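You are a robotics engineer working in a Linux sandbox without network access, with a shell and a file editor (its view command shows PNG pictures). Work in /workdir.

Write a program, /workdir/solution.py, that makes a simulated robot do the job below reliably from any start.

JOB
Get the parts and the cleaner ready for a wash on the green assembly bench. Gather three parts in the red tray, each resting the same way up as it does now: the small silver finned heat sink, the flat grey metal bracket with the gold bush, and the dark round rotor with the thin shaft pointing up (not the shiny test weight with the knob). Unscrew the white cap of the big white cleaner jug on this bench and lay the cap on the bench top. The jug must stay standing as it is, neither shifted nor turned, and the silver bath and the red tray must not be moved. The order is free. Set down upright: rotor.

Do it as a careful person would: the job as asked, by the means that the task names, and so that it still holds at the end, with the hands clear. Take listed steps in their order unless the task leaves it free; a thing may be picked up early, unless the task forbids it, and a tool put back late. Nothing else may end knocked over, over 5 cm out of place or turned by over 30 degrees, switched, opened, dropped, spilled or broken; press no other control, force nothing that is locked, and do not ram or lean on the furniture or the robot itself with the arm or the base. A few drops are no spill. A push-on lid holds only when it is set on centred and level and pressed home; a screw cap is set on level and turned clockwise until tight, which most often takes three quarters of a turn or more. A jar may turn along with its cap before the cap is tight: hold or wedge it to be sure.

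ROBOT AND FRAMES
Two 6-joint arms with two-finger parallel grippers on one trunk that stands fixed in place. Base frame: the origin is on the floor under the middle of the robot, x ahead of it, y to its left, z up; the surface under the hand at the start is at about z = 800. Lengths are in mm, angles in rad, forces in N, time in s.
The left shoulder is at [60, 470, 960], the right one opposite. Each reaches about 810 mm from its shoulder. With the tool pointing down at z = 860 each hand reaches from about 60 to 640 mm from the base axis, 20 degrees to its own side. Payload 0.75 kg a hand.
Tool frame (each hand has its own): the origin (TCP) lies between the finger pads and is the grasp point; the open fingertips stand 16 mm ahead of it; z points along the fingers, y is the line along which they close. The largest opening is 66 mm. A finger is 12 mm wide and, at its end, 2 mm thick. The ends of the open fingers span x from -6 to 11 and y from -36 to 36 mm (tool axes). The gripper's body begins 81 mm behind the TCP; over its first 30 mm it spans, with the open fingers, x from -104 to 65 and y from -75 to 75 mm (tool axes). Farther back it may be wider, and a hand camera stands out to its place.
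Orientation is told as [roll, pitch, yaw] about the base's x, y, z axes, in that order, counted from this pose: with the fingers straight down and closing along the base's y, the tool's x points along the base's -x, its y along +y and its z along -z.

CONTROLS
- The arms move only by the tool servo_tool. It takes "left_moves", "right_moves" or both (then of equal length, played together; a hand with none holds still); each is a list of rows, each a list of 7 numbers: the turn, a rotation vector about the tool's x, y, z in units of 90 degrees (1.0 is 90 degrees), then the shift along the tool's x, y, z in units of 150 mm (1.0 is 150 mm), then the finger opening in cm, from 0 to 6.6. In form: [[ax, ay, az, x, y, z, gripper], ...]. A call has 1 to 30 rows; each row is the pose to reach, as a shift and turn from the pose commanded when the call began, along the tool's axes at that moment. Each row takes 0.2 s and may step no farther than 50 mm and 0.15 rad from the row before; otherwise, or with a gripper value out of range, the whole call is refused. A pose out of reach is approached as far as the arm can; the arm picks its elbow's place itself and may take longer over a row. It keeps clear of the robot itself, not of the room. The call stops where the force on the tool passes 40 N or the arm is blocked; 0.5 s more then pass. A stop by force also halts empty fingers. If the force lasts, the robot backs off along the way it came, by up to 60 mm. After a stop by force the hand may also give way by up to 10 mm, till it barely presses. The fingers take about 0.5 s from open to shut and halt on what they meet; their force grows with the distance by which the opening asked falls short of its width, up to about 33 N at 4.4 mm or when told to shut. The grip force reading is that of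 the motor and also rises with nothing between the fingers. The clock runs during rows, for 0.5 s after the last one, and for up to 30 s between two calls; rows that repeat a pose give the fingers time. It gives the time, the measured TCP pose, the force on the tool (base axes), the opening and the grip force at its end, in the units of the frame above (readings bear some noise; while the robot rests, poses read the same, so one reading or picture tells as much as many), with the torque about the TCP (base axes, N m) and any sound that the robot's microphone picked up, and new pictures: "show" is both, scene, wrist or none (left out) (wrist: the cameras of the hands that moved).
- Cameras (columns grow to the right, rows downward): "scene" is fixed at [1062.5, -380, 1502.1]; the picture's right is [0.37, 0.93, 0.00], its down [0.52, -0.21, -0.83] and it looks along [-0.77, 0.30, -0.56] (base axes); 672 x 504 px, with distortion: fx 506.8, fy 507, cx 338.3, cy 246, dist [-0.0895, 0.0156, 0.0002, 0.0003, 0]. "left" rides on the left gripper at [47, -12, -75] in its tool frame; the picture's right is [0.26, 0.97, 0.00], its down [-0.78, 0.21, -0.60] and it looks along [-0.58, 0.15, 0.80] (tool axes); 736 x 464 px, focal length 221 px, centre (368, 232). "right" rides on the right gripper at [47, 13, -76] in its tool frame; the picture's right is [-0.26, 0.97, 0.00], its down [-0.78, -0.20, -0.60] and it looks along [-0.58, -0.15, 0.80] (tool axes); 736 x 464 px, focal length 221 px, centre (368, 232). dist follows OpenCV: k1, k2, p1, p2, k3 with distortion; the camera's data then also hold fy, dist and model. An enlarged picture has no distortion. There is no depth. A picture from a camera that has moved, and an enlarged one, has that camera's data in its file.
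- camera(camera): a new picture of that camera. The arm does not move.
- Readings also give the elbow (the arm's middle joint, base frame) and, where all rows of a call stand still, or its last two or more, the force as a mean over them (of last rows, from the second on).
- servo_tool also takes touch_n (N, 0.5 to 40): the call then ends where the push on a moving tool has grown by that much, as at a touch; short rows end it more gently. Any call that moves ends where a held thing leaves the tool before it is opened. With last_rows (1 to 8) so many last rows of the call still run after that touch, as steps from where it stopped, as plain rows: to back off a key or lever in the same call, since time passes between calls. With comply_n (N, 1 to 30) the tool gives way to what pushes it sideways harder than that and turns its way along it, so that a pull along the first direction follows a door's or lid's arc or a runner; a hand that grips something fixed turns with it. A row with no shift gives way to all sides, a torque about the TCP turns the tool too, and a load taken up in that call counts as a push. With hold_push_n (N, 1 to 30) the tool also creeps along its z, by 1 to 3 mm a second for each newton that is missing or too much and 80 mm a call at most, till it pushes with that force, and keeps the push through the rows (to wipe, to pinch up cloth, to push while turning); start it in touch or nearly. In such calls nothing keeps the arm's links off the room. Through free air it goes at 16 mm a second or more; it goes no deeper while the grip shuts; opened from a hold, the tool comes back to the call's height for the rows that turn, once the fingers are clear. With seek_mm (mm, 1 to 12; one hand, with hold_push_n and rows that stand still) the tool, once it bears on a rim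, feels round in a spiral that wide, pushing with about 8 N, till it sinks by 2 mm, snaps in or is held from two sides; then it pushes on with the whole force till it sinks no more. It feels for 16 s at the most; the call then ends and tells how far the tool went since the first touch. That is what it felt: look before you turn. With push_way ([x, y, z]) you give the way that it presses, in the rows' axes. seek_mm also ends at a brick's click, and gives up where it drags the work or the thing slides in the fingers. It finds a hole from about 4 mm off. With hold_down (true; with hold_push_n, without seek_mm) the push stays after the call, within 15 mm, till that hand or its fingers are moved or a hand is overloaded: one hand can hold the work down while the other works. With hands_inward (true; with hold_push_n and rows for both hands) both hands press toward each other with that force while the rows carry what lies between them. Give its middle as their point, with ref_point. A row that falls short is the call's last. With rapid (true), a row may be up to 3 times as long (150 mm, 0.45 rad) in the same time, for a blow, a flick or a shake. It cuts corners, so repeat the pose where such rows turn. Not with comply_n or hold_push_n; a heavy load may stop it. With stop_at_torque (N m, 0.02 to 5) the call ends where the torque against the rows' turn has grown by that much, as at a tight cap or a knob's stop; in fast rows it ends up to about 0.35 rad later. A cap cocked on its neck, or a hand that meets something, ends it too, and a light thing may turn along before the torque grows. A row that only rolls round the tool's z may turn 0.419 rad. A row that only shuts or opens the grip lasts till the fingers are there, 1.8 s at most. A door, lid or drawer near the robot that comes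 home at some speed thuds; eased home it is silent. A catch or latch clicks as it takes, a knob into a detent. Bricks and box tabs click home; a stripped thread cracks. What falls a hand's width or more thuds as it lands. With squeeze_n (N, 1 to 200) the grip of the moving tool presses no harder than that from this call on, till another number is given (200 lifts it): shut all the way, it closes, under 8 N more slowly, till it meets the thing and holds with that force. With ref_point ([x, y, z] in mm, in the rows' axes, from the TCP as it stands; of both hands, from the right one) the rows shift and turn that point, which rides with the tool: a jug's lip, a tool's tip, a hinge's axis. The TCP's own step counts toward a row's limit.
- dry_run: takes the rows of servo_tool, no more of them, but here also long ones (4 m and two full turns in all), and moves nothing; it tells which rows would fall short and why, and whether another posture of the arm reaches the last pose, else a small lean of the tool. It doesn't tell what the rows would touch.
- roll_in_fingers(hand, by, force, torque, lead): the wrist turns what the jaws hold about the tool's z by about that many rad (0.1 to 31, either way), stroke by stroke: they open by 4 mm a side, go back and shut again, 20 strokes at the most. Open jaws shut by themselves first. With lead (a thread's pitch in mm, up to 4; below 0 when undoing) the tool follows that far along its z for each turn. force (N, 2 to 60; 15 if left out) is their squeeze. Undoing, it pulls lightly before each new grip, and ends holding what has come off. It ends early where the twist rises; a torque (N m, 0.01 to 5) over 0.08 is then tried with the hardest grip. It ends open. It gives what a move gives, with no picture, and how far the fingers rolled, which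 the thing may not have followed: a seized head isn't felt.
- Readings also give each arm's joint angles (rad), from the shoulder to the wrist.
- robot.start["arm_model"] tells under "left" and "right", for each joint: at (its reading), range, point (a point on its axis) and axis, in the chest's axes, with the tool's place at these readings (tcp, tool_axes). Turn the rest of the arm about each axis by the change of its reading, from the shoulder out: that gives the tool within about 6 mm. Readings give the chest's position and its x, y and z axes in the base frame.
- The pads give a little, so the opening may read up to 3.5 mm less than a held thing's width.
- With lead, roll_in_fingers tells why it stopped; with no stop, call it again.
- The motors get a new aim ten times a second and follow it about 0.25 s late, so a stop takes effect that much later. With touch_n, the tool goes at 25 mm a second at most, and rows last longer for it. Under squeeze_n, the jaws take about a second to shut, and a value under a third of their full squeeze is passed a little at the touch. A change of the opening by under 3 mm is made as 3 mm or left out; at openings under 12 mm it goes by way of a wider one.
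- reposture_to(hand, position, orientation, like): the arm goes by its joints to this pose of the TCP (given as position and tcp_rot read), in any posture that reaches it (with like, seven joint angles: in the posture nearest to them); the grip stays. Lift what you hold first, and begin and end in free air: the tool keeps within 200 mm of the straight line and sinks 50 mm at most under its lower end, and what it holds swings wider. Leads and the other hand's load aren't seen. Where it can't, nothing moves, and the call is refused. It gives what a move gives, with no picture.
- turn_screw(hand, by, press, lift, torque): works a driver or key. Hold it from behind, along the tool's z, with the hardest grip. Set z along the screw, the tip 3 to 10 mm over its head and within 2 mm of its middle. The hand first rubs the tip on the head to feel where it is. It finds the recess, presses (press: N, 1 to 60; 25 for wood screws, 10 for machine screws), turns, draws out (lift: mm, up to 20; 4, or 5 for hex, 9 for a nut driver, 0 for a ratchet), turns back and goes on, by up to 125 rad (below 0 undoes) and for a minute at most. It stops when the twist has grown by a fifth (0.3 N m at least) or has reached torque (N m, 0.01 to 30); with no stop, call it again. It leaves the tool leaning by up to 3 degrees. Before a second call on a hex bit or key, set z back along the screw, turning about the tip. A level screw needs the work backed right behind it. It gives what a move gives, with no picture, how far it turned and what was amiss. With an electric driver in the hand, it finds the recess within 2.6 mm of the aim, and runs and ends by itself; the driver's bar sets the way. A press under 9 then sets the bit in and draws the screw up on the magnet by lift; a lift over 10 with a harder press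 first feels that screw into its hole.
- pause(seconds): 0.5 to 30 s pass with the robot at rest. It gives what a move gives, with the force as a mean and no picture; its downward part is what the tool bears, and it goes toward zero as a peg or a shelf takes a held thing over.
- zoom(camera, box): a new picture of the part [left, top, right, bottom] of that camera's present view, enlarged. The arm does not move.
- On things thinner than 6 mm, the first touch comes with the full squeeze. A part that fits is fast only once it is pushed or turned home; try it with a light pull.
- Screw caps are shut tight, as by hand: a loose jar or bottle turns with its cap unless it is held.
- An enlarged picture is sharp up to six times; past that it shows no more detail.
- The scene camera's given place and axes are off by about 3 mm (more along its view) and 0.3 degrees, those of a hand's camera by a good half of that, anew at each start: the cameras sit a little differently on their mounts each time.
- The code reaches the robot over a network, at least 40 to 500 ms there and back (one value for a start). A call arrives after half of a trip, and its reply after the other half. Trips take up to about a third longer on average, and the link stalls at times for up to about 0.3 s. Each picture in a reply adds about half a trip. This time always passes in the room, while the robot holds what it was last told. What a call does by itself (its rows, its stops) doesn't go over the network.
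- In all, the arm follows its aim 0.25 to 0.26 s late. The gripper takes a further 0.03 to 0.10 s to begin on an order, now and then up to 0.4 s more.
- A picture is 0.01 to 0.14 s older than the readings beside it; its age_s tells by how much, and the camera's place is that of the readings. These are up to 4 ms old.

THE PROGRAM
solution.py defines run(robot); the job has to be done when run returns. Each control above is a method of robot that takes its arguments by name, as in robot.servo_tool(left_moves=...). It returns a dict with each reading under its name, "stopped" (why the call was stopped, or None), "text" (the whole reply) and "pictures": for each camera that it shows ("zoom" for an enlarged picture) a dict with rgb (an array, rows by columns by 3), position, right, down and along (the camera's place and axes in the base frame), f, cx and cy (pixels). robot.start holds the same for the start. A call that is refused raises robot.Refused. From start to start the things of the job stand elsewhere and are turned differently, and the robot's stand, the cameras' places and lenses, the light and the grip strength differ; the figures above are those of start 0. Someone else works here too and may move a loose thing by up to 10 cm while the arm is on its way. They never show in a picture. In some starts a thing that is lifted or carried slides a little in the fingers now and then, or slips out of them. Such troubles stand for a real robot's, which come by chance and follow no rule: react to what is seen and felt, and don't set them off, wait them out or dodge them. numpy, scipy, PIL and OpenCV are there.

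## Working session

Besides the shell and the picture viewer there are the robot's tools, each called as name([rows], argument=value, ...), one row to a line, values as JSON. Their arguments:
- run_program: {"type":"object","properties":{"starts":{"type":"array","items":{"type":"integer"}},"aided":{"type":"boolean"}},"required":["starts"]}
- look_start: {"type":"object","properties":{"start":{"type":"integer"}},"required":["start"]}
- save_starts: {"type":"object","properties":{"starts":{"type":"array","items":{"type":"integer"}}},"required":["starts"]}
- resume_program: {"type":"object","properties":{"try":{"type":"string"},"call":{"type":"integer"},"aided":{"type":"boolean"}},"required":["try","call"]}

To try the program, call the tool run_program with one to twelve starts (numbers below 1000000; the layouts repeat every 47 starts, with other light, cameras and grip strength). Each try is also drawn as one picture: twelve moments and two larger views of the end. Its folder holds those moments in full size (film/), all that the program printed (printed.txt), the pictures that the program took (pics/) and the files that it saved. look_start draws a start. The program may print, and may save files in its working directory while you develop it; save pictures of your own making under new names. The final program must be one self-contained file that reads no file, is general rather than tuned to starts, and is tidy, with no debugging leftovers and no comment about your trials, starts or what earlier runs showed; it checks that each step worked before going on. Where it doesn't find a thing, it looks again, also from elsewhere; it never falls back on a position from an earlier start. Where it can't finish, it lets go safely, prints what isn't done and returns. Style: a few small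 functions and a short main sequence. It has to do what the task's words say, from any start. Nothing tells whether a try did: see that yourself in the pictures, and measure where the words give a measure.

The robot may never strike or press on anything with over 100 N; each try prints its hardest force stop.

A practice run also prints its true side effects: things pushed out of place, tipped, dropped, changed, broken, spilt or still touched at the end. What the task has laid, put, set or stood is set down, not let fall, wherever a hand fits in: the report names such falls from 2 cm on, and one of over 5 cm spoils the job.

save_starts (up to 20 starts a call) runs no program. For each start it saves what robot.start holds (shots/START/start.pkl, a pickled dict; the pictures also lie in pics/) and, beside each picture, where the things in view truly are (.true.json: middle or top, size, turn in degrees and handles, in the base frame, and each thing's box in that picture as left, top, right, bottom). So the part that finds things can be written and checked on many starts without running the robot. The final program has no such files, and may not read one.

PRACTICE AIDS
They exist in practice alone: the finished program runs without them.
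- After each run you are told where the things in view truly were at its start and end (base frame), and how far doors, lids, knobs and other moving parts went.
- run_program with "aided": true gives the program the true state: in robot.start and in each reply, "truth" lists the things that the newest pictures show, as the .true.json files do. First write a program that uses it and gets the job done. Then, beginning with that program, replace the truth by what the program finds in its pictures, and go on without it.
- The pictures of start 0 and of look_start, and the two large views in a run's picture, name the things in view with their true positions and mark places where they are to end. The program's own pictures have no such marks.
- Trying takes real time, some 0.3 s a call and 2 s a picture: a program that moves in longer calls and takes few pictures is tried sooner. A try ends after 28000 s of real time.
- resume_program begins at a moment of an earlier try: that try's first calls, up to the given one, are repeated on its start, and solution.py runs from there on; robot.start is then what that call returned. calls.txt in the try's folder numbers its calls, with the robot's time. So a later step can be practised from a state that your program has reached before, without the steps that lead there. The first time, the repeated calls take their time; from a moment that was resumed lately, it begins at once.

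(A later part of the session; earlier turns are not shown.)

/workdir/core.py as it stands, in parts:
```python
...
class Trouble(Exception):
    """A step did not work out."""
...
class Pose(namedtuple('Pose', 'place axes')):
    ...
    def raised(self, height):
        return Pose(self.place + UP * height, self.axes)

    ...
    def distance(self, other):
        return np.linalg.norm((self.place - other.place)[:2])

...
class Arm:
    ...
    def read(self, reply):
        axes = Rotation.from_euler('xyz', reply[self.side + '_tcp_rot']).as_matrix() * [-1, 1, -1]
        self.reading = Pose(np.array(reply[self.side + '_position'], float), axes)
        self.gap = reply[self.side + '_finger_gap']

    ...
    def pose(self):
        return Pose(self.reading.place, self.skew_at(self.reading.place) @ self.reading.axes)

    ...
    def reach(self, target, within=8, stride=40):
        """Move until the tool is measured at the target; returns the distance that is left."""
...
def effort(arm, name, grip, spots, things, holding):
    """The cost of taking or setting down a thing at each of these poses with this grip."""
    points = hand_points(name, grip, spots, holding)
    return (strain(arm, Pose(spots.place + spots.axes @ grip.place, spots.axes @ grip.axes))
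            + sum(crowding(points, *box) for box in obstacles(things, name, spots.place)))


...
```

```bash
cd /workdir && cat core.py
```

```text
"""Gather the heat sink, the bracket and the rotor in the red tray, and take the cap off the cleaner jug.

Things are found by matching their outlines in the scene camera's pictures, and are then
measured from close by with the hand's own camera. Lengths are in mm, angles in rad.
"""
from collections import Counter, namedtuple
from contextlib import suppress
from itertools import combinations, permutations, product

import cv2
import numpy as np
from scipy.optimize import least_squares
from scipy.spatial.transform import Rotation

BENCH = 800.0       # height of the bench top
FLOOR = 4.0         # thickness of the tray's floor and walls
OPEN = 66.0         # widest finger opening
CARRY = 70.0        # how high things are lifted to be carried
CLEAR = 940.0       # height at which the empty hand crosses the bench
LEVEL = 0.13        # a part that seems tilted by less than this stands flat
STRETCHED = 0.7     # with the elbow bent less than this, friction reads as a large force
STROKES = 7         # strokes after which the cap is tried with a pull
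STROKE = 1.5        # turn of the cap in one stroke; the jug's handle leaves no room for more
LINK, HAND = 303.0, 200.0   # length of upper arm and forearm, and from the wrist to the grasp point
LEADS = np.array([[-4, -30, -12, 0, -6, -4], [3, 5, 9, 5, 2, 4]]) / 1000   # how far joints trail, going down and up
TOOL_ALONG_X = np.array([[0, 0, 1], [0, 1, 0], [-1, 0, 0]])
UP = np.array([0.0, 0.0, 1.0])
PARTS = ('bracket', 'heat sink', 'rotor')
DICE = np.random.default_rng(0)


class Trouble(Exception):
    """A step did not work out."""


# ---------------------------------------------------------------- geometry

def turn(vector):
    return Rotation.from_rotvec(vector).as_matrix()


def spin_between(start, end):
    return Rotation.from_matrix(end @ start.T).as_rotvec()


class Pose(namedtuple('Pose', 'place axes')):
    def of(self, points):
        return np.asarray(points) @ self.axes.T + self.place

    def then(self, other):
        return Pose(self.of(other.place), self.axes @ other.axes)

    def raised(self, height):
        return Pose(self.place + UP * height, self.axes)

    def backed(self, length, ahead=0):
        return Pose(self.of([-ahead, 0, -length]), self.axes)

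    @property
    def inverse(self):
        return Pose(-self.place @ self.axes, self.axes.T)

    def distance(self, other):
        return np.linalg.norm((self.place - other.place)[:2])

    @property
    def yaw(self):
        return np.arctan2(-self.axes[0, 1], self.axes[1, 1])

    @property
    def tilt(self):
        return np.arccos(min(self.axes[2, 2], 1))


def standing(place, yaw=0.0):
    return Pose(np.array(place, float), turn(UP * yaw))


def tool_axes(heading, lean):
    """Fingers down, leaning out towards `heading` and closing across it."""
    return turn(UP * heading) @ turn([0, -lean, 0]) * [-1, 1, -1]


def disc(radius, *heights, at=(0, 0)):
    angles = np.linspace(0, 2 * np.pi, 36, endpoint=False)
    return np.array([[at[0] + radius * np.cos(a), at[1] + radius * np.sin(a), z]
                     for z in heights for a in angles])


def slab(length, width, *heights, at=(0, 0), bevel=0):
    corners = [(length / 2 - bevel, width / 2), (length / 2, width / 2 - bevel)]
    return np.array([[at[0] + i * x, at[1] + j * y, z] for z in heights
                     for x, y in corners for i in (-1, 1) for j in (-1, 1)])


# ---------------------------------------------------------------- what the things look like

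# A piece is a convex body whose outline shows in one colour channel: it is higher (+1)
# or lower (-1) there than what lies round it, or either (0).
Piece = namedtuple('Piece', 'corners channel sign weight')


class Shape(namedtuple('Shape', 'pieces grain period sure')):
    """Pieces, finest detail, the turn after which it looks the same, and the score of a sure match."""

    @property
    def corners(self):
        return np.vstack([piece.corners for piece in self.pieces])

    @property
    def box(self):
        return self.corners.min(0), self.corners.max(0)

    @property
    def radius(self):
        return np.hypot(*self.corners[:, :2].T).max()


CAP_BASE = 297      # height of the cap's lower edge on the jug; bath and jug are placed by the cap's axis
SHAPES = {
    'bracket': Shape([Piece(slab(90, 50, 8), 'pale', 1, 4),
                      Piece(disc(3.8, 8, at=(37, 15)), 'light', -1, 1),
                      Piece(disc(3.8, 8, at=(-37, -15)), 'light', -1, 1),
                      Piece(disc(11, 22, 31.5), 'gold', 1, 2)], 2, np.pi, .7),
    'heat sink': Shape([Piece(slab(1.8, 40, 22, at=(6.9 * (k - 3.5), 0)), 'pale', 1, 1) for k in range(8)]
                       + [Piece(slab(50, 40, 0, 22), 'colour', -1, 3)], 1.3, np.pi, .6),
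    'rotor': Shape([Piece(disc(18.5, .5, 23), 'light', -1, 2), Piece(disc(18.4, 23), 'light', 0, 3),
                    Piece(disc(3.7, 26, 49.6), 'light', 0, .7), Piece(disc(3.5, 50), 'pale', 1, 1.3)], 1.5, 0, .76),
    'tray': Shape([Piece(slab(240, 160, 0, 22), 'red', 1, 1)], 4, np.pi, .68),
    'bath': Shape([Piece(slab(270, 176, 180, at=(42, 3)), 'pale', 1, 2),
                   Piece(slab(215, 122, 180, at=(42, 3)), 'pale', -1, 2),
                   Piece(slab(170, 110, 259, at=(45, 0), bevel=19), 'pale', 1, 2),
                   Piece(disc(22.5, CAP_BASE, CAP_BASE + 22), 'pale', 1, 3)], 3.5, 2 * np.pi, .5),
    'cap': Shape([Piece(disc(22, 22), 'pale', 0, 2), Piece(disc(22.5, 0, 21), 'pale', 0, 1)], 1.5, 0, .7),
}

# Width between the pads, opening before they shut, height of the fingertips, and the hand's headings with their costs.
Grip = namedtuple('Grip', 'width ready tips angles')
ANY_WAY = [(angle, 0) for angle in np.arange(24) * np.pi / 12]
GRIPS = {
    'bracket': Grip(36, 44, 7, [(a + b, abs(a)) for a in np.linspace(-.75, .75, 7) for b in (0, np.pi)]),
    'heat sink': Grip(40, 60, 7, [(0, 0), (np.pi, 0), (np.pi / 2, 2), (-np.pi / 2, 2)]),
    'rotor': Grip(37, 56, 5, ANY_WAY),
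    'cap': Grip(45, 58, 3, ANY_WAY),
}

# One finger, from the face of its pad outwards, and the front of the gripper's body (tool frame).
FINGER = np.array([(x, y, z) for xs, ys, z in [((-6, 11), (0, 3), 16), ((-9, 12), (0, 18), 0),
                                               ((-12, 14), (0, 42), -20), ((-22, 17), (0, 45), -50)]
                   for x in xs for y in ys], float)
BODY = np.array([(x, y, -81) for x, y in [(65, 0), (65, 30), (25, 75), (-40, 75), (-104, 45), (-104, 0)]])


# ---------------------------------------------------------------- pictures

def project(pic, points):
    """Pixel places of base-frame points."""
    rays = np.asarray(points, float) - pic['position']
    depth = np.maximum(rays @ pic['along'], 1)
    flat = np.stack([rays @ pic['right'] / depth, rays @ pic['down'] / depth], -1)
    if pic.get('dist') is not None:
        r2 = np.minimum((flat ** 2).sum(-1, keepdims=True), 2)
        flat = flat * (1 + pic['dist'][0] * r2 + pic['dist'][1] * r2 ** 2)
    return flat * [pic['f'], pic.get('fy', pic['f'])] + [pic['cx'], pic['cy']]


def pixels_per_mm(pic, point):
    return pic['f'] / max((point - pic['position']) @ pic['along'], 30)


def carried(pic, start, end):
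    """The picture as if its camera had gone along from one pose to another."""
    spin = end.axes @ start.axes.T
    return {**pic, 'position': end.place + spin @ (pic['position'] - start.place),
            **{key: spin @ pic[key] for key in ('right', 'down', 'along')}}


def enlarge(robot, name, camera, centre, reach, height):
    """An enlarged picture of the space within `reach` of `centre`."""
    pixels = project(camera, disc(reach, 0, height) + centre)
    size = np.array(camera['rgb'].shape[1::-1])
    corner = np.clip(pixels.min(0), 0, size - 40)
    box = np.append(corner, np.clip(pixels.max(0), corner + 40, size))
    return robot.zoom(camera=name, box=box.astype(int).tolist())['pictures']['zoom']


def channels(pic, blur):
    """Colour channels on a log scale, unknown (NaN) where the fingers hide the view."""
    r, g, b = cv2.split(np.log(cv2.GaussianBlur(pic['rgb'].astype(np.float32), (0, 0), max(blur, .3)) + 12))
    pale, light = np.minimum(np.minimum(r, g), b), np.maximum(np.maximum(r, g), b)
    planes = {'pale': pale, 'light': light, 'colour': light - pale, 'gold': r - b, 'red': r - g}
    for plane in planes.values():
        plane[pic.get('hidden', [])] = np.nan
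    return planes


def sample(plane, pixels):
    return cv2.remap(plane, (pixels - .5).astype(np.float32), None, cv2.INTER_LINEAR,
                     borderMode=cv2.BORDER_CONSTANT, borderValue=np.nan)


def outline(corners, flat, step):
    """Points along the outline of a convex body that is seen as `flat`, with inward normals."""
    ring = cv2.convexHull(flat.astype(np.float32), returnPoints=False)[:, 0]
    ring = np.append(ring, ring[0])
    sides = np.diff(flat[ring], axis=0)
    lengths = np.linalg.norm(sides, axis=1) + 1e-9
    count = int(np.clip(lengths.sum() / step, 10, 120))
    along = np.interp((np.arange(count) + .5) / count * lengths.sum(),
                      np.append(0, lengths.cumsum()), np.arange(len(ring)))
    k, part = along.astype(int), along[:, None] % 1
    points = corners[ring[k]] * (1 - part) + corners[ring[k + 1]] * part
    return points, sides[k, ::-1] * [-1, 1] / lengths[k, None]


def signed(response, sign):
    return response * sign if sign else np.abs(response)


def search(pic, shape, centre, reach, keep, near_yaw):
    """The upright poses round `centre` at which the shape's outlines best match the picture's edges."""
    grain, eye = shape.grain, pic['position']
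    inner, rim = int(reach / grain), int(shape.radius / grain) + 12
    span, ticks = 2 * inner + 1, np.arange(-inner - rim, inner + rim + 1) * grain
    xs, ys = np.meshgrid(centre[0] + ticks, centre[1] + ticks)
    planes = channels(pic, .4 * grain * pixels_per_mm(pic, centre + UP * shape.box[1]))
    layers = {}

    def slopes(channel, z):
        if (channel, z) not in layers:
            level = sample(planes[channel], project(pic, np.dstack([xs, ys, np.full_like(xs, z)])))
            slope = np.dstack([cv2.Sobel(level, -1, 1, 0), cv2.Sobel(level, -1, 0, 1)]) / 8
            layers[channel, z] = cv2.split(np.nan_to_num(slope / (np.linalg.norm(slope, axis=2, keepdims=True) + .02)))
        return layers[channel, z]

    def onto(points, z):
        return (eye + (points - eye) * ((z - eye[2]) / (points[:, 2] - eye[2]))[:, None])[:, :2]

    best, best_yaw = np.full((span, span), -np.inf), np.zeros((span, span))
    yaws = np.arange(0, shape.period + .001, 2.4 * grain / shape.radius)
    if shape.period and near_yaw is not None:
        yaws = near_yaw + np.arange(-4, 5) * yaws[1]
    for yaw in yaws:
        total = np.zeros((span, span), np.float32)
        for piece in shape.pieces:
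            corners = standing(centre, yaw).of(piece.corners)
            points, normals = outline(corners, onto(corners, corners[:, 2].mean()), 5 * grain)
            heights = centre[2] + np.round((points[:, 2] - centre[2]) / 7.5) * 7.5
            cells = np.round((onto(points, heights) - centre[:2]) / grain).astype(int).clip(-rim, rim) + rim
            for (i, j), z, normal in zip(cells, heights, normals * piece.weight / len(points)):
                gx, gy = (slope[j:j + span, i:i + span] for slope in slopes(piece.channel, z))
                total += signed(cv2.addWeighted(gx, normal[0], gy, normal[1], 0), piece.sign)
        best_yaw[total > best] = yaw
        best = np.maximum(best, total)
    peaks = np.argwhere(best == cv2.dilate(best, np.ones((9, 9))))
    return [standing([xs[0, i + rim], ys[j + rim, 0], centre[2]], best_yaw[j, i])
            for j, i in peaks[np.argsort(-best[tuple(peaks.T)])[:keep]]]


def edges(pic, planes, shape, pose, offsets, half):
    """For points along the shape's outlines: how well an edge fits at each offset (pixels) across them."""
    found = []
    for piece in shape.pieces:
        points, normals = outline(piece.corners, project(pic, pose.of(piece.corners)), 4 * half)
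        spots = project(pic, pose.of(points))[:, None] + normals[:, None] * offsets[:, None]
        across, along = (sample(planes[piece.channel], spots + way[:, None] * half)
                         - sample(planes[piece.channel], spots - way[:, None] * half)
                         for way in (normals, normals[:, ::-1] * [-1, 1]))
        fit = signed(across, piece.sign) / (np.hypot(across, along) + .04)
        found.append((points, normals, spots, fit, np.full(len(points), piece.weight / len(points))))
    return map(np.concatenate, zip(*found))


def refine(pic, shape, start, slack):
    """Pull the outlines onto the picture's edges; `slack` is how far height and tilt may give.

    Returns a score from 0 to 1 for how well they then fit, and the pose."""
    scale = pixels_per_mm(pic, start.place + UP * shape.box[1])
    planes, half = channels(pic, .3 * scale), max(.8, .3 * scale)
    give = np.array([50, 50, 100 * slack, slack, slack, 1 if shape.period else .001])
    middle = start.of(np.mean(shape.box, 0))

    def changed(x):
        return Pose(middle + x[:3] + turn(x[3:]) @ (start.place - middle), turn(x[3:]) @ start.axes)

    change = np.zeros(6)
    for reach in np.array([2.5, 2, 1.5, 1, .7, .5]) * shape.grain * scale + .7:
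        offsets = np.linspace(-reach, reach, 41)
        points, normals, spots, fit, weights = edges(pic, planes, shape, changed(change), offsets, half)
        fit = np.nan_to_num(fit) * np.exp(-.3 * (offsets / reach) ** 2)
        targets = spots[np.arange(len(fit)), fit.argmax(1)]
        trust = np.sqrt(40 * weights / weights.sum()) * (fit.max(1) > .2)

        def errors(x):
            miss = ((project(pic, changed(x).of(points)) - targets) * normals).sum(1)
            return np.append(np.arctan(miss / (reach / 3)) * trust, x / give)
        change = least_squares(errors, change, method='lm', x_scale=[1, 1, 1, .02, .02, .02], max_nfev=40).x
    *_, fit, weights = edges(pic, planes, shape, changed(change), np.array([-1, 0, 1]) * max(.5, .4 * scale), half)
    fit = fit.max(1)
    return np.nansum(fit * weights) / max(weights[~np.isnan(fit)].sum(), .6 * weights.sum()), changed(change)


def matches(pic, shape, centre, reach, slack=.005, keep=4, near_yaw=None):
    """Scores and poses of the best matches within `reach` of `centre`."""
    return [refine(pic, shape, start, slack) for start in search(pic, shape, centre, reach, keep, near_yaw)]


def ranked(scored):
    return sorted(scored, key=lambda entry: -entry[0])


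def best_of(scored):
    return ranked(scored)[0]


# ---------------------------------------------------------------- arms

def joints_for(shoulder, pose):
    """The angles of an arm's six joints for one or many poses of its tool."""
    wrist = pose.place - HAND * pose.axes[..., 2] - shoulder
    length = np.linalg.norm(wrist, axis=-1)
    swing, rise = np.arctan2(wrist[..., 1], wrist[..., 0]), np.arcsin(wrist[..., 2] / length)
< truncated lines 324-582 >
...rm(spots.place - arm.pose.place, axis=1) / 500)
    return Pose(spots.place[k], spots.axes[k])


def clutter(planes, pic, part, angle):
    """A cost for what lies, other than bare bench, where the fingers would come down."""
    lane = [[x, side * y, 12] for x in (-14, 0, 14) for y in range(36, 70, 4) for side in (1, -1)]
    pixels = project(pic, standing(part.place, part.yaw + angle).of(lane))[None]
    pale, red = sample(planes['pale'], pixels), sample(planes['red'], pixels)
    return np.mean((red > -.15) * (1.5 + 6 * (pale > np.nanmedian(planes['pale']) + .5)))


def offers(arm, name, pic, places, things):
    """A varied choice of good ways to bring a part to one of these places: (cost, grip, spot) for each."""
    part, planes, spots = things[name], channels(pic, 1), spots_at(places)
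    extra = {angle: cost + clutter(planes, pic, part, angle) for angle, cost in GRIPS[name].angles}
    grips, costs = [], []
    for lean in np.arange(0, .8, .11):
        cost, angle = min((effort(arm, name, grip_pose(name, angle, lean), part, things, False) + extra[angle], angle)
                          for angle in extra)
        grips.append(grip_pose(name, angle, lean))
        costs.append(cost + 3 * lean + effort(arm, name, grips[-1], spots, things, True))
    chosen = np.argsort(costs - DICE.gumbel(0, 1.5, np.shape(costs)), axis=None)[:280]
    return [(costs[i][k], grips[i], Pose(spots.place[k], spots.axes[k]))
            for i, k in zip(*np.unravel_index(chosen, np.shape(costs)))]


def plans(choices):
    """For each order of the parts, the offers that get least in each other's way: their cost and the first step."""
    clash = {}
    for early, late in permutations(choices, 2):
        points = np.array([hand_points(late, grip, spot, True) for _, grip, spot in choices[late]])
        clash[early, late] = np.array([crowding(points, spot, *SHAPES[early].box) for *_, spot in choices[early]])
    for order in permutations(choices):
        picks = np.ix_(*(range(len(choices[name])) for name in order))
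        total = sum(np.float32([cost for cost, *_ in choices[name]])[pick] for name, pick in zip(order, picks))
        for (early, i), (late, k) in combinations(zip(order, picks), 2):
            total += clash[early, late][i, k]
        first = np.unravel_index(total.argmin(), total.shape)[0]
        yield total.min(), order[0], *choices[order[0]][first][1:]


def carry_height(name, start, end, things):
    """How high a thing has to be lifted to pass over the tray's wall and the parts near its way."""
    tops = [BENCH + 24]
    for other in set(PARTS).intersection(things) - {name}:
        corners = things[other].of(SHAPES[other].corners)
        apart = np.linalg.norm((corners[:, None] - np.linspace(start.place, end.place, 40))[..., :2], axis=-1)
        tops += list(corners[apart.min(1) < SHAPES[name].radius + 20, 2] - 4)
    return max(tops) + 30 - BENCH


# ---------------------------------------------------------------- the job

class Job:
    def __init__(self, robot):
        self.robot = robot
        self.left, self.right = Arm(robot, 'left'), Arm(robot, 'right')
        self.things = {}                # where each thing was last seen
        self.pictures = {}              # the picture that it was found in
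        self.doubts = []                # places where a closer look did not show the thing
        self.done = set()
        self.tries = Counter()          # how often the hand has gone for each part
        self.strokes = 0                # how many the cap has had
        self.cap_off = False
        self.scene_shift = np.zeros(3)  # from the scene camera's figures to the right hand's

    @property
    def missing(self):
        return [name for name in PARTS if name not in self.done]

    # ------------------------------------------------------------ looking

    def scene(self, centre, reach, height):
        pic = enlarge(self.robot, 'scene', self.robot.start['pictures']['scene'], centre, reach, height)
        return {**pic, 'position': pic['position'] + self.scene_shift}

    def scene_views(self, arm):
        """Views of the bench within the arm's reach: whole, then piece by piece."""
        yield self.scene, arm.cells.mean(0), 390
        for cell in arm.cells:
            yield self.scene, cell, 220

    def hand_views(self, arm):
        """The same from the hand, and then from the scene camera with the arm standing elsewhere."""
        for cell in arm.cells:
            arm.travel(arm.lookout(cell, 1190))
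            yield arm.look, cell, 220
        yield from self.scene_views(arm)

    def sightings(self, name, views):
        """The likely matches in these views, each scored in an enlarged picture of its own."""
        shape = SHAPES[name]
        for look, centre, reach in views:
            pic = look(centre, reach + shape.radius / 2, shape.box[1][2])
            for score, pose in ranked(matches(pic, shape, centre, reach, keep=6))[:2]:
                if score > shape.sure - .25:
                    place = np.append(pose.place[:2], BENCH)
                    pic = look(place, shape.radius + 60, shape.box[1][2])
                    score, pose = ranked(matches(pic, shape, place, 20))[0]
                    score -= .15 * sum(other == name and pose.distance(seen) < 25 for other, seen in self.doubts)
                    yield score, pose, pic

    def sees(self, name, views):
        """Go through the views till the thing is seen for sure; failing that, a fair match will do."""
        shape, found = SHAPES[name], []
        for sighting in self.sightings(name, views):
            found = ranked(found + [sighting])
            if sighting[0] > shape.sure:
                break
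        if not found or found[0][0] < shape.sure - .17:
            return False
        _, pose, self.pictures[name] = found[0]
        self.things[name] = standing([*pose.place[:2], BENCH], pose.yaw)
        return True

    def find(self, arm, *names):
        """Those of the things that the scene camera shows; if it shows none, the hand looks for them."""
        arm.park()
        for views in (self.scene_views, self.hand_views):
            found = [name for name in names if self.sees(name, views(arm))]
            if found:
                return found
        raise Trouble(f'not found: {", ".join(names)}')

    def measure(self, arm, name, guess):
        try:
            self.things[name] = arm.inspect(name, guess)
        except Trouble:
            self.doubts.append((name, guess))
            raise
        return self.things[name]

    def survey(self):
        """Measure the tray from the hand, and see which parts stand in it."""
        self.find(self.right, 'tray')
        arm, guess = self.right, self.things['tray']
        arm.travel(arm.lookout(guess.place, 1060))
        self.scene_shift = self.scene_shift + (self.measure(arm, 'tray', guess).place - guess.place) * [1, 1, 0]
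        for name in self.done.intersection(PARTS):
            self.done.remove(name)
            with suppress(Trouble):
                self.confirm(name, arm.inspect(name, self.things[name]))

    def confirm(self, name, pose):
        """Count the part as done if it stands on the tray's floor."""
        on_floor = pose.tilt < .2 and pose.place[2] < self.things['tray'].place[2] + 18
        if on_floor and in_tray(self.things, pose.of(SHAPES[name].corners), 5):
            self.done.add(name)
        return name in self.done

    def tray_has_moved(self):
        """See if someone has moved the tray; what stands in it goes along."""
        old, shape = self.things['tray'], SHAPES['tray']
        score, new = best_of(matches(self.scene(old.place, 280, 22), shape, old.place, 130))
        twist = wrapped(new.yaw - old.yaw, np.pi)
        if score < shape.sure or (new.distance(old) < 12 and abs(twist) < .1):
            return False
        new = standing([*new.place[:2], old.place[2]], old.yaw + twist)
        for name in self.done.intersection(PARTS) | {'tray'}:
            self.things[name] = new.then(old.inverse).then(self.things[name])
        return True

    def tray_places(self):
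        return self.things['tray'].of(list(product(range(-80, 81, 10), range(-40, 41, 10), [FLOOR])))

    def bare_places(self, arm, jug):
        """Places on the arm's side of the bath with nothing but green bench round them."""
        centre = np.array([jug.place[0] + 50, jug.place[1] + 280, BENCH])
        pic = arm.look(centre, 200, 0)
        grid = np.dstack(np.meshgrid(np.arange(-180, 181, 10), np.arange(-180, 181, 10), 0)) + centre
        green = sample(channels(pic, 1)['red'], project(pic, grid)) < -.15
        room = 10 * cv2.distanceTransform(np.pad(green, 1).astype(np.uint8), cv2.DIST_L2, 5)[1:-1, 1:-1]
        if room.max() < 45:
            raise Trouble('there is no free place for the cap')
        return grid[room >= min(room.max() - 10, 70)]

    # ------------------------------------------------------------ handling

    def hover(self, arm, names):
        """Choose the part to take next and measure it from above; returns it with its grip and its spot in the tray."""
        for _ in range(3):
            choices = {name: offers(arm, name, self.pictures[name], self.tray_places(), self.things) for name in names}
            _, name, grip, spot = min(plans(choices), key=lambda plan: plan[0] + 4 * self.tries[plan[1]])
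            guess = self.things[name]
            arm.travel(guess.then(grip).backed(70, 20))
            self.tries[name] += 1
            part = self.measure(arm, name, guess)
            if part.distance(guess) < 30 and np.linalg.norm(spin_between(guess.axes, part.axes)) < .25:
                break
            self.tries[name] -= 1
        return name, grip, spot

    def take(self, arm, name, grip):
        """Look once more from close by, put the fingers round the thing and shut them."""
        arm.reach(self.things[name].then(grip).backed(30), 3, 25)
        part = self.measure(arm, name, self.things[name])
        target = part.then(grip)
        if effort(arm, name, grip, part, self.things, False) > 40 or arm.reach(target.raised(5), 2.5, 10) > 5:
            raise Trouble(f'the fingers do not get round the {name}')
        arm.grip(GRIPS[name].ready)
        arm.move(target)
        arm.shut_on(name)

    def set_down(self, arm, name, spot, grip):
        """Lower the thing onto the spot, let go, and see that it stands there."""
        target = spot.then(grip)
        arm.reach(target.raised(30), 3, 25)
        arm.move(target, 8)
        arm.grip(min(arm.gap + 14, OPEN))
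        arm.move(target.raised(55), 20)
        arm.grip(OPEN)
        arm.move(target.backed(70, 20))
        return self.measure(arm, name, spot)

    def gather(self):
        """Bring the next part into the tray."""
        arm = self.right
        names = self.find(arm, *self.missing)
        self.tray_has_moved()
        name, grip, spot = self.hover(arm, names)
        if self.confirm(name, self.things[name]):
            return
        self.take(arm, name, grip)
        for _ in range(3):
            height = carry_height(name, arm.pose, spot, self.things)
            arm.reach(arm.pose.raised(self.things[name].then(grip).place[2] + height - arm.pose.place[2]), 6, 15)
            arm.cross(spot.then(grip).raised(height - FLOOR), 25)
            if not self.tray_has_moved():
                break
            spot = best_spot(arm, name, grip, self.tray_places(), self.things)
        if not self.confirm(name, self.set_down(arm, name, spot, grip)):
            raise Trouble(f'the {name} is not in the tray')

    def unscrew(self, arm):
        """Turn the gripped cap stroke by stroke, till it follows a light pull."""
        while self.strokes < 2 * STROKES:
            arm.shut_on('cap')
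            arm.roll(STROKE)
            self.strokes += 1
            if self.strokes >= STROKES:
                start = arm.pose
                with suppress(Trouble):
                    arm.move(start.raised(10), 4)
                if arm.holds('cap') and arm.pose.place[2] > start.place[2] + 5:
                    return
                arm.move(start, 5)
            arm.grip(58)
            arm.roll(-STROKE)
        raise Trouble('the cap does not come off')

    def uncap(self):
        """Take the cap off the jug and lay it on the bench."""
        arm, grip = self.left, Pose(UP * 19, tool_axes(0, 0))
        if self.cap_off:
            self.find(arm, 'cap')
            arm.travel(arm.lookout(self.things['cap'].place, 1160))
            cap = self.measure(arm, 'cap', self.things['cap'])
        else:
            self.find(arm, 'bath')
            guess = self.things['bath']
            arm.travel(guess.raised(CAP_BASE).then(grip).backed(65))
            jug = arm.inspect('bath', guess)
            places = self.bare_places(arm, jug)
            cap = standing(jug.place + UP * CAP_BASE, jug.yaw - STROKE / 2)
            arm.reach(cap.then(grip).backed(30), 3, 25)
            arm.reach(cap.then(grip).backed(8), 2, 12)
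            if arm.reach(arm.inspect('cap', cap).then(grip), 1.2, 12) > 4:
                raise Trouble('the fingers do not get round the cap')
            self.unscrew(arm)
            arm.move(arm.pose.raised(40), 15)
            self.cap_off = True
            spot = best_spot(arm, 'cap', grip, places, self.things)
            arm.cross(spot.then(grip).raised(arm.pose.place[2] - spot.then(grip).place[2]))
            cap = self.set_down(arm, 'cap', spot, grip)
        if abs(cap.place[2] - BENCH) > 20:
            raise Trouble('the cap does not lie on the bench')
        self.done.add('cap')
        arm.park()

    def attempt(self, step):
        """Try a step. If it fails, put down what a hand still carries and draw the hand back."""
        try:
            step()
            return True
        except (Trouble, self.robot.Refused) as trouble:
            print(f'{step.__name__}:', trouble)
            arm = self.left if step == self.uncap else self.right
            with suppress(Trouble):
                if arm.opening == 0 and arm.gap > 20 and (arm is self.right or self.cap_off):
                    arm.move(arm.pose.raised(BENCH + 19 - arm.pose.place[2]), 10)
            arm.grip(min(arm.gap + 14, OPEN))
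            with suppress(Trouble):
                arm.move(arm.pose.raised(55), 20)
                arm.grip(OPEN)
                arm.park()


def run(robot):
    job = Job(robot)
    for _ in range(3):
        if 'cap' not in job.done:
            job.attempt(job.uncap)
    for _ in range(8):
        if job.attempt(job.survey):
            if not job.missing:
                break
            while job.missing and job.attempt(job.gather):
                pass
    job.attempt(job.right.park)
    for name in (*PARTS, 'cap'):
        if name not in job.done:
            print(f'Not done: the {name} is not known to be in its place.')
```

```bash
cd /workdir && cat dbg.py mk.sh res.sh sm.sh lg.sh; ls runs | tail -30
```

```text
# ======== development only ========
import pickle as _pk, time as _time, traceback as _tb
np.set_printoptions(suppress=True, precision=1, linewidth=200)
_TN = {'heat sink':'heat sink','bracket':'bracket','rotor':'magnet rotor','tray':'tray','bath':'cleaner jug cap','jug':'cleaner jug cap','cap':'cleaner jug cap'}
_T, _S = {}, {'t': 0, 'n': 0, 'calls': 0}
_log = open('log.txt', 'w')
def _p(*a): print(f"[{_S['calls']} {_S['t']:.0f}s]", *a, file=_log, flush=True)
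def _tr(name):
    t = _T.get(_TN[name]); return f"true {t['centre']} {t.get('yaw')} tilt {t.get('tilt')}" if t else ''
def _ps(p): return f"{p.place} {np.degrees(p.yaw):.0f}" + (f' TILT {np.degrees(p.tilt):.0f}' if p.tilt > .01 else '')
class _Spy:
    def __init__(s, r): s._r = r; s.start = r.start; s.Refused = r.Refused; s._t(r.start)
    def _t(s, rep):
        for t in rep.get('truth') or []:
            if t['name'] == 'tray' and t['centre'][1] > 400: continue
            o = _T.get(t['name'])
            if o and t['name'] in ('tray', 'cleaner jug', 'ultrasonic bath') and (np.linalg.norm(np.subtract(o['centre'], t['centre'])) > 1.5 or abs(wrapped(o['yaw'] - t['yaw'], 360)) > 1.5): _p('MOVED', t['name'], o['centre'], o['yaw'], t['centre'], t['yaw'])
            _T[t['name']] = t
        _S['t'] = rep.get('time_s', _S['t']); _S['rep'] = rep
    def __getattr__(s, k):
        def f(*a, **kw):
            rep = getattr(s._r, k)(*a, **kw); _S['calls'] += 1; s._t(rep)
            if rep.get('stopped') or 'short' in rep['text'] or 'measured one' in rep['text'] or 'sound' in rep['text'].lower():
                _p('   TEXT', ' / '.join(l for l in rep['text'].split('\n') if not l.startswith(('left_', 'right_', 'chest', 'time_s')))[:400])
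            return rep
        return f
def _wrap(owner, name, after):
    old = getattr(owner, name) if isinstance(owner, type) else globals()[name]
    def new(*a, **k):
        try: r = old(*a, **k)
        except Trouble as e: after(e, *a, **k); raise
        after(r, *a, **k); return r
    setattr(owner, name, new) if isinstance(owner, type) else globals().__setitem__(name, new)
def _mv(r, a, target, *x, **k):
    rep = _S['rep']; s = a.side
    _p('     move', s[0], target.place, 'err', a.pose.place - target.place, np.degrees(spin_between(target.axes, a.pose.axes)), 'F', np.array(rep[s+'_force']).round(), 'g', a.gap, 'q', np.array(rep[s+'_joint angles'])[[0,1,3,4,5,6]], r or '')
_wrap(Arm, 'move', _mv)
_wrap(Arm, 'grip', lambda r, a, o: _p('   grip', round(o), '->', a.gap, a.pose.place, 'F', np.array(_S['rep'][a.side+'_force']).round()))
_wrap(Arm, 'roll', lambda r, a, o: _p('   roll', o, a.gap, a.pose.place, 'F', np.array(_S['rep'][a.side+'_force']).round(), 'Tz', _S['rep'][a.side+'_wrist_torque'][2]))
def _keep(r, *a, **k): _S['pic'] = r
_wrap(Arm, 'look', _keep)
_sc = []
_wrap(None, 'matches', lambda r, *a, **k: _sc.append(round(float(best_of(r)[0]), 2)))
def _ins(r, a, name, guess, *x, **k):
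    _S['n'] += 1
    _pk.dump(dict(name=name, pic=_S['pic'], guess=tuple(guess), tcp=a.reading.place, side=a.side, truth=dict(_T), seen=None if isinstance(r, Exception) else tuple(r)), open(f"ins{_S['n']:02d}.pkl", 'wb'))
    _p(f"INSPECT {_S['n']}", name, list(_sc), r if isinstance(r, Exception) else _ps(r), 'guess', _ps(guess), _tr(name), 'skew', np.degrees(Rotation.from_matrix(a.skew).as_rotvec())); _sc.clear()
_wrap(Arm, 'inspect', _ins)
def _fd(r, j, name, *x, **k): _p('FIND', name, list(_sc)[:12], r and _ps(j.things[name]), _tr(name)); _sc.clear()
_wrap(Job, 'sees', _fd)
def _clr(j, name, grip, spot, h): return round(min(12-4*np.log(crowding(hand_points(name, grip, spot, h), *b)) for b in obstacles(j.things, name, spot.place)))
def _hv(r, j, arm, names):
    if not isinstance(r, Exception): _p('PLAN', r[0], 'angle', round(np.degrees(r[1].yaw)), 'lean', round(float(np.arccos(-r[1].axes[2,2])), 2), 'spot', _ps(r[2]), 'clear', _clr(j, r[0], r[1], j.things[r[0]], False), _clr(j, *r, True))
_wrap(Job, 'hover', _hv)
_wrap(Job, 'tray_has_moved', lambda r, j: (_p('TRAY', list(_sc), r), _sc.clear()))
_wrap(None, 'carry_height', lambda r, *a: _p('CARRY', round(r)))
_print = print
def print(*a, **k):
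    _print(*a, **k)
    if 'file' not in k: _p('SAYS', *a)
_run = run
def run(robot):
    try: _run(_Spy(robot))
    except Exception: _p(_tb.format_exc()); print(_tb.format_exc()[-600:])
    _p('END')
#!/bin/sh
cat core.py dbg.py > solution.py
#!/bin/sh
# res.sh RUNNO : notable lines of each try
for d in runs/$1_*; do echo "== $d $(tail -1 $d/log.txt)"; grep -h "SAYS\|MOVED\|TILT\|Error\|stops so far.*stopped.*force" $d/log.txt | sed -e 's/right joints allow.*\]//; s/; the commanded pose.*//; s/(the readings.*//; s/\.0//g; s/  */ /g' | cut -c1-170; done
#!/bin/sh
# sm.sh run from to : summary of a log
./lg.sh $1 ${2:-0} ${3:-9999} 400 | grep -v " move \| grip \| roll " | sed -e 's/ guess \[[^]]*\] -*[0-9]*//; s/ tilt 0//; s/\.0//g; s/INSPECT/I/; s/the commanded pose is now the measured one//; s/(the readings are from after the stop)//' | cut -c1-${4:-150}
#!/bin/sh
# lg.sh run from to
f=runs/$1/log.txt
sed -e 's/right joints allow.*\]//; s/  */ /g; s/\[ /[/g; s/ \]/]/g' $f | awk -v a=$2 -v b=$3 '{split($1,x,"["); n=x[2]+0; if(n>=a&&n<=b)print}' | cut -c1-${4:-190}
020_start15
020_start16
020_start22
020_start27
020_start32
020_start8
020_start9
021_start1
021_start16
021_start3
021_start5
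021_start7
021_start9
022_start18
022_start2
022_start29
022_start31
022_start5
022_start9
023_start9
024_start0
024_start10
024_start11
024_start12
024_start13
024_start14
024_start15
024_start4
024_start6
024_start8
```

```bash
cd /workdir && sed -n 318,590p core.py
```

```text
def joints_for(shoulder, pose):
    """The angles of an arm's six joints for one or many poses of its tool."""
    wrist = pose.place - HAND * pose.axes[..., 2] - shoulder
    length = np.linalg.norm(wrist, axis=-1)
    swing, rise = np.arctan2(wrist[..., 1], wrist[..., 0]), np.arcsin(wrist[..., 2] / length)
    fold = np.arccos(np.minimum(length / (2 * LINK), .985))
    forearm = Rotation.from_euler('ZY', np.stack([swing, fold - rise], -1))
    hand = (forearm.inv() * Rotation.from_matrix(pose.axes @ TOOL_ALONG_X.T)).as_euler('XYX')
    return np.concatenate([np.stack([swing, -fold - rise, 2 * fold], -1), hand], -1)


def pose_for(shoulder, joints):
    upper = Rotation.from_euler('ZY', joints[:2]).as_matrix()
    forearm = upper @ turn([0, joints[2], 0])
    hand = forearm @ Rotation.from_euler('XYX', joints[3:]).as_matrix()
    return Pose(shoulder + (LINK * (upper + forearm) + HAND * hand)[:, 0], hand @ TOOL_ALONG_X)


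def wrapped(angle, period=2 * np.pi):
    return (angle + period / 2) % period - period / 2


def steps(start, end, stride, twist=.13):
    """Poses along the straight way from one pose to another, evenly spaced."""
    shift, spin = end.place - start.place, spin_between(start.axes, end.axes)
    count = int(max(np.linalg.norm(shift) / stride, np.linalg.norm(spin) / twist)) + 1
    return [Pose(start.place + shift * k / count, turn(spin * k / count) @ start.axes) for k in range(1, count + 1)]


class Arm:
    """One arm. Each joint trails its command by its friction, so commands lead by as much as was last seen."""

    def __init__(self, robot, side):
        self.robot, self.side = robot, side
        self.shoulder = robot.start['chest position'] + np.array([60, 470 if side == 'left' else -470, 0])
        self.cells = np.array([[self.shoulder[0] + x, self.shoulder[1] / 2 + y, BENCH]
                               for x in (280, 620) for y in (-170, 170)])   # the bench in its reach, in four pieces
        self.opening = OPEN
        self.skew = np.eye(3)       # how the hand is turned from its reading; this goes round with the shoulder
        self.leads = LEADS.copy()
        self.read(robot.start)
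        self.aim, self.home, self.camera = self.reading, self.reading, robot.start['pictures'][side]

    def read(self, reply):
        axes = Rotation.from_euler('xyz', reply[self.side + '_tcp_rot']).as_matrix() * [-1, 1, -1]
        self.reading = Pose(np.array(reply[self.side + '_position'], float), axes)
        self.gap = reply[self.side + '_finger_gap']

    def bearing(self, place):
        return np.arctan2(place[..., 1] - self.shoulder[1], place[..., 0] - self.shoulder[0])

    def skew_at(self, place):
        around = turn(UP * self.bearing(place))
        return around @ self.skew @ around.T

    @property
    def pose(self):
        return Pose(self.reading.place, self.skew_at(self.reading.place) @ self.reading.axes)

    def play(self, aims):
        """Command these poses one after the other; tells why the arm stopped, if it did."""
        for first in range(0, len(aims), 30):
            rows = [[*spin_between(self.aim.axes, aim.axes) @ self.aim.axes / (np.pi / 2),
                     *(aim.place - self.aim.place) @ self.aim.axes / 150, self.opening / 10]
                    for aim in aims[first:first + 30]]
            reply = self.robot.servo_tool(**{self.side + '_moves': np.array(rows).tolist()})
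            self.read(reply)
            reset = reply['stopped'] or 'the measured one' in reply['text']
            self.aim = self.reading if reset else aims[first + len(rows) - 1]
            if reset:
                return reply['stopped']

    def follow(self, path):
        """Go along these poses, slowly where the arm is stretched; tells why the arm stopped, if it did."""
        last = joints_for(self.shoulder, self.reading)
        lead, aims, ways = wrapped(joints_for(self.shoulder, self.aim) - last), [self.aim], np.full(6, -1)
        for pose in path + path[-1:]:
            joints = joints_for(self.shoulder, pose)
            moving = np.abs(wrapped(joints - last)) > .001
            ways[moving] = wrapped(joints - last)[moving] > 0
            lead[moving], last[moving] = self.leads[ways, range(6)][moving], joints[moving]
            aims += steps(aims[-1], pose_for(self.shoulder, joints + lead), 48 if joints[2] > STRETCHED else 10, .145)
        stopped = self.play(aims[1:])
        if not stopped:
            lead = wrapped(joints_for(self.shoulder, self.aim) - joints_for(self.shoulder, self.reading))
            self.leads = (self.leads + .7 * (ways == [[0], [1]]) * (lead - self.leads)).clip(LEADS - .03, LEADS + .03)
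        return stopped

    def move(self, target, stride=40):
        """One straight move, at most `stride` mm a row. A stretched arm may be stopped by its own friction: it goes on."""
        path = steps(self.reading, Pose(target.place, self.skew_at(target.place).T @ target.axes), stride)
        for _ in range(4):
            stopped = self.follow(path)
            if not stopped:
                return
            if 'force' not in stopped or joints_for(self.shoulder, self.reading)[2] > STRETCHED + .1:
                break
            nearest = np.argmin([pose.distance(self.reading) for pose in path])
            path = steps(self.reading, path[nearest], 8) + path[nearest + 1:]
        raise Trouble(stopped)

    def reach(self, target, within=8, stride=40):
        """Move until the tool is measured at the target; returns the distance that is left."""
        for _ in range(4):
            self.move(target, stride)
            miss = np.linalg.norm(target.place - self.pose.place)
            if miss < within:
                break
        return miss

    def cross(self, target, stride=40):
        """Move to a far target, turning the hand the way that the wrist allows."""
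        start, end = (self.bearing(p.place) + wrapped(p.yaw - self.bearing(p.place)) for p in (self.pose, target))
        if abs(end - start) > 2.5:
            self.move(Pose((self.pose.place + target.place) / 2, turn(UP * (end - start) / 2) @ self.pose.axes), stride)
        self.move(target, stride)

    def travel(self, target, within=8):
        """Go up, across and down to the target."""
        if self.pose.distance(target) > 60:
            if self.pose.place[2] < CLEAR - 10:
                self.move(self.pose.raised(CLEAR - self.pose.place[2]))
            self.cross(target.raised(max(CLEAR - target.place[2], 0)))
        self.reach(target, within)

    def park(self):
        if self.pose.distance(self.home) > 40:
            self.travel(self.home, 40)

    def grip(self, opening):
        self.opening = opening
        self.play([self.aim])

    def roll(self, angle):
        """Turn about the fingers' axis, anticlockwise seen from above."""
        stopped = self.play(steps(self.aim, self.aim.then(standing([0, 0, 0], -angle)), 1, .3))
        if stopped:
            raise Trouble(stopped)

    def holds(self, name):
        return self.opening == 0 and GRIPS[name].width - 8 < self.gap < GRIPS[name].ready - 2

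    def shut_on(self, name):
        self.grip(0)
        if not self.holds(name):
            raise Trouble(f'the fingers missed the {name}')

    def lookout(self, centre, height):
        """The pose from which the hand looks down on `centre` from that height."""
        bearing, far = self.bearing(centre), np.linalg.norm((centre - self.shoulder)[:2])
        radius = np.clip(far - .5 * (height - centre[2]), 300, 520)
        place = [*self.shoulder[:2] + radius * np.array([np.cos(bearing), np.sin(bearing)]), height]
        return Pose(np.array(place), tool_axes(bearing, max(np.arctan2(far - radius, height - centre[2]), .15)))

    def look(self, centre, reach, height):
        """An enlarged picture from the hand's camera, with the fingers marked as hiding the view."""
        pic = enlarge(self.robot, self.side, carried(self.camera, self.home, self.pose), centre, reach, height)
        pic = carried(pic, self.reading, self.pose)
        hidden = np.zeros(pic['rgb'].shape[:2], np.uint8)
        finger = np.vstack([FINGER + [0, -1, 1], FINGER + [1, 4, 1], [[-70, 0, -50], [-70, 100, -50], [17, 100, -50]]])
        for side in (1, -1):
            corners = project(pic, self.pose.of((finger + [0, self.gap / 2, 0]) * [1, side, 1]))
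            cv2.fillConvexPoly(hidden, cv2.convexHull(corners.astype(np.int32)), 1)
        return {**pic, 'hidden': hidden > 0}

    def inspect(self, name, guess, reach=40):
        """Where a thing near `guess` stands as seen from the hand. A slight tilt is put down to the hand's own skew."""
        shape, hand = SHAPES[name], self.pose
        low, high = shape.box
        pic = self.look(guess.place + UP * low, shape.radius + reach / 2, high[2] - low[2])
        found = []
        for tilt in .06 * np.array([[0, 0, 0], [1, 0, 0], [-1, 0, 0], [0, 1, 0], [0, -1, 0]]):
            view = carried(pic, hand, Pose(hand.place, turn(tilt) @ hand.axes))
            for score, pose in matches(view, shape, guess.place, reach, .07, 2, guess.yaw):
                back = turn(-tilt)
                found.append((score, Pose(hand.place + back @ (pose.place - hand.place), back @ pose.axes)))
            if best_of(found)[0] > shape.sure + .1:
                break
        score, pose = best_of(found)
        if score < shape.sure - .17 or pose.tilt > (.5 if name in PARTS else .2):
            raise Trouble(f'the hand does not see the {name} standing where it was expected')
        fix = turn(np.cross(pose.axes[:, 2], UP))
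        twist = Pose(pose.place, fix @ pose.axes).yaw - guess.yaw
        twist = wrapped(twist, shape.period) if shape.period else 0
        if name in PARTS and pose.tilt > LEVEL:
            return Pose(pose.place, fix.T @ turn(UP * (guess.yaw + twist)))
        if shape.radius > 100 and abs(twist) < .12:
            fix, twist = turn(-UP * twist) @ fix, 0
        around = turn(UP * self.bearing(hand.place))
        self.skew = around.T @ fix @ around @ self.skew
        return standing(hand.place + fix @ (pose.place - hand.place), guess.yaw + twist)


# ---------------------------------------------------------------- planning

def grip_pose(name, angle, lean):
    """The tool's pose in the frame of the thing that it holds."""
    axes = tool_axes(angle, lean)
    x, y, _ = -axes @ [2.5, 0, 8]
    return Pose(np.array([x, y, GRIPS[name].tips + 16 * np.cos(lean) + 8 * np.sin(lean)]), axes)


def in_tray(things, points, margin=0):
    return (np.abs(things['tray'].inverse.of(points)[..., :2]) < SHAPES['tray'].box[1][:2] + margin).all()


def obstacles(things, but, place):
    """Boxes (pose, low corner, high corner) that a hand at work near `place` has to keep out of."""
    boxes = []
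    for name, pose in things.items():
        low, high = SHAPES[name].box
        if name == 'tray' and in_tray(things, place):
            walls = np.array([[1, 0, 0], [-1, 0, 0], [0, 1, 0], [0, -1, 0]]) * (high - low - FLOOR)
            boxes += [(pose, low + wall, high + wall) for wall in walls]
        elif name != but:
            margin = 30 * (name == 'bath')
            boxes.append((pose, low - margin, high + margin))
    return boxes


def crowding(points, pose, low, high):
    """A cost for each set of points that rises steeply as it nears a box that stands on the bench."""
    x, y, z = np.moveaxis(pose.inverse.of(points), -1, 0)
    gap = np.max([low[0] - x, x - high[0], low[1] - y, y - high[1], z - high[2]], 0)
    return np.exp((12 - gap.min(-1)) / 4)


def strain(arm, tool):
    """A cost for tool poses that leave the arm stretched, twisted or near its wrist's dead point."""
    total = 0
    for pose in (tool, tool.raised(CARRY)):
        *_, roll, bend, spin = joints_for(arm.shoulder, pose).T
        length = np.linalg.norm(pose.place - HAND * pose.axes[..., 2] - arm.shoulder, axis=-1)
        excess = np.array([(length - 575) / 10, (.38 - bend) / .1, (abs(roll) - 1.15) / .15, (abs(spin) - 2.3) / .15])
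        total = total + (excess.clip(0) ** 2).sum(0) + .15 * spin ** 2
    return total


def hand_points(name, grip, spots, holding):
    """Points on the hand, and on the thing if it is held, for each of the thing's poses."""
    half = np.vstack([FINGER + [0, GRIPS[name].width / 2 + (6 if holding else 12), 0], BODY])
    points = grip.of(np.vstack([half, half * [1, -1, 1]]))
    if holding:
        points = np.vstack([points, list(product(*np.linspace(*SHAPES[name].box, 4).T[:2], [0]))])
    return points @ spots.axes.swapaxes(-1, -2) + spots.place[..., None, :]


def effort(arm, name, grip, spots, things, holding):
    """The cost of taking or setting down a thing at each of these poses with this grip."""
    points = hand_points(name, grip, spots, holding)
    return (strain(arm, Pose(spots.place + spots.axes @ grip.place, spots.axes @ grip.axes))
            + sum(crowding(points, *box) for box in obstacles(things, name, spots.place)))


def spots_at(places):
    """All the ways to stand a thing at these places."""
    axes = turn(np.outer(np.arange(24) * np.pi / 12, UP))
    return Pose(np.repeat(places, len(axes), 0), np.tile(axes, (len(places), 1, 1)))


def best_spot(arm, name, grip, places, things):
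    """The easiest way to stand the thing at one of these places."""
    spots = spots_at(places)
    k = np.argmin(effort(arm, name, grip, spots, things, True) + np.linalg.norm(spots.place - arm.pose.place, axis=1) / 500)
    return Pose(spots.place[k], spots.axes[k])


def clutter(planes, pic, part, angle):
    """A cost for what lies, other than bare bench, where the fingers would come down."""
    lane = [[x, side * y, 12] for x in (-14, 0, 14) for y in range(36, 70, 4) for side in (1, -1)]
    pixels = project(pic, standing(part.place, part.yaw + angle).of(lane))[None]
    pale, red = sample(planes['pale'], pixels), sample(planes['red'], pixels)
    return np.mean((red > -.15) * (1.5 + 6 * (pale > np.nanmedian(planes['pale']) + .5)))
```

```bash
cd /workdir && python - <<'E'
s=open('core.py').read()
old="""        if effort(arm, name, grip, part, self.things, False) > 40 or arm.reach(target.raised(5), 2.5, 10) > 5:
            raise Trouble(f'the fingers do not get round the {name}')
"""
new="""        if effort(arm, name, grip, part, self.things, False) > 40:
            raise Trouble(f'the fingers have no room round the {name}')
        arm.reach(target.raised(5), 2.5, 10)
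        if arm.pose.distance(target) > 6 or arm.pose.place[2] > target.place[2] + 10:
            raise Trouble(f'the fingers do not get round the {name}')
"""
assert old in s
open('core.py','w').write(s.replace(old,new))
E
./mk.sh; python -c "import solution"; rm -f log.txt
```

```text
(no output)
```

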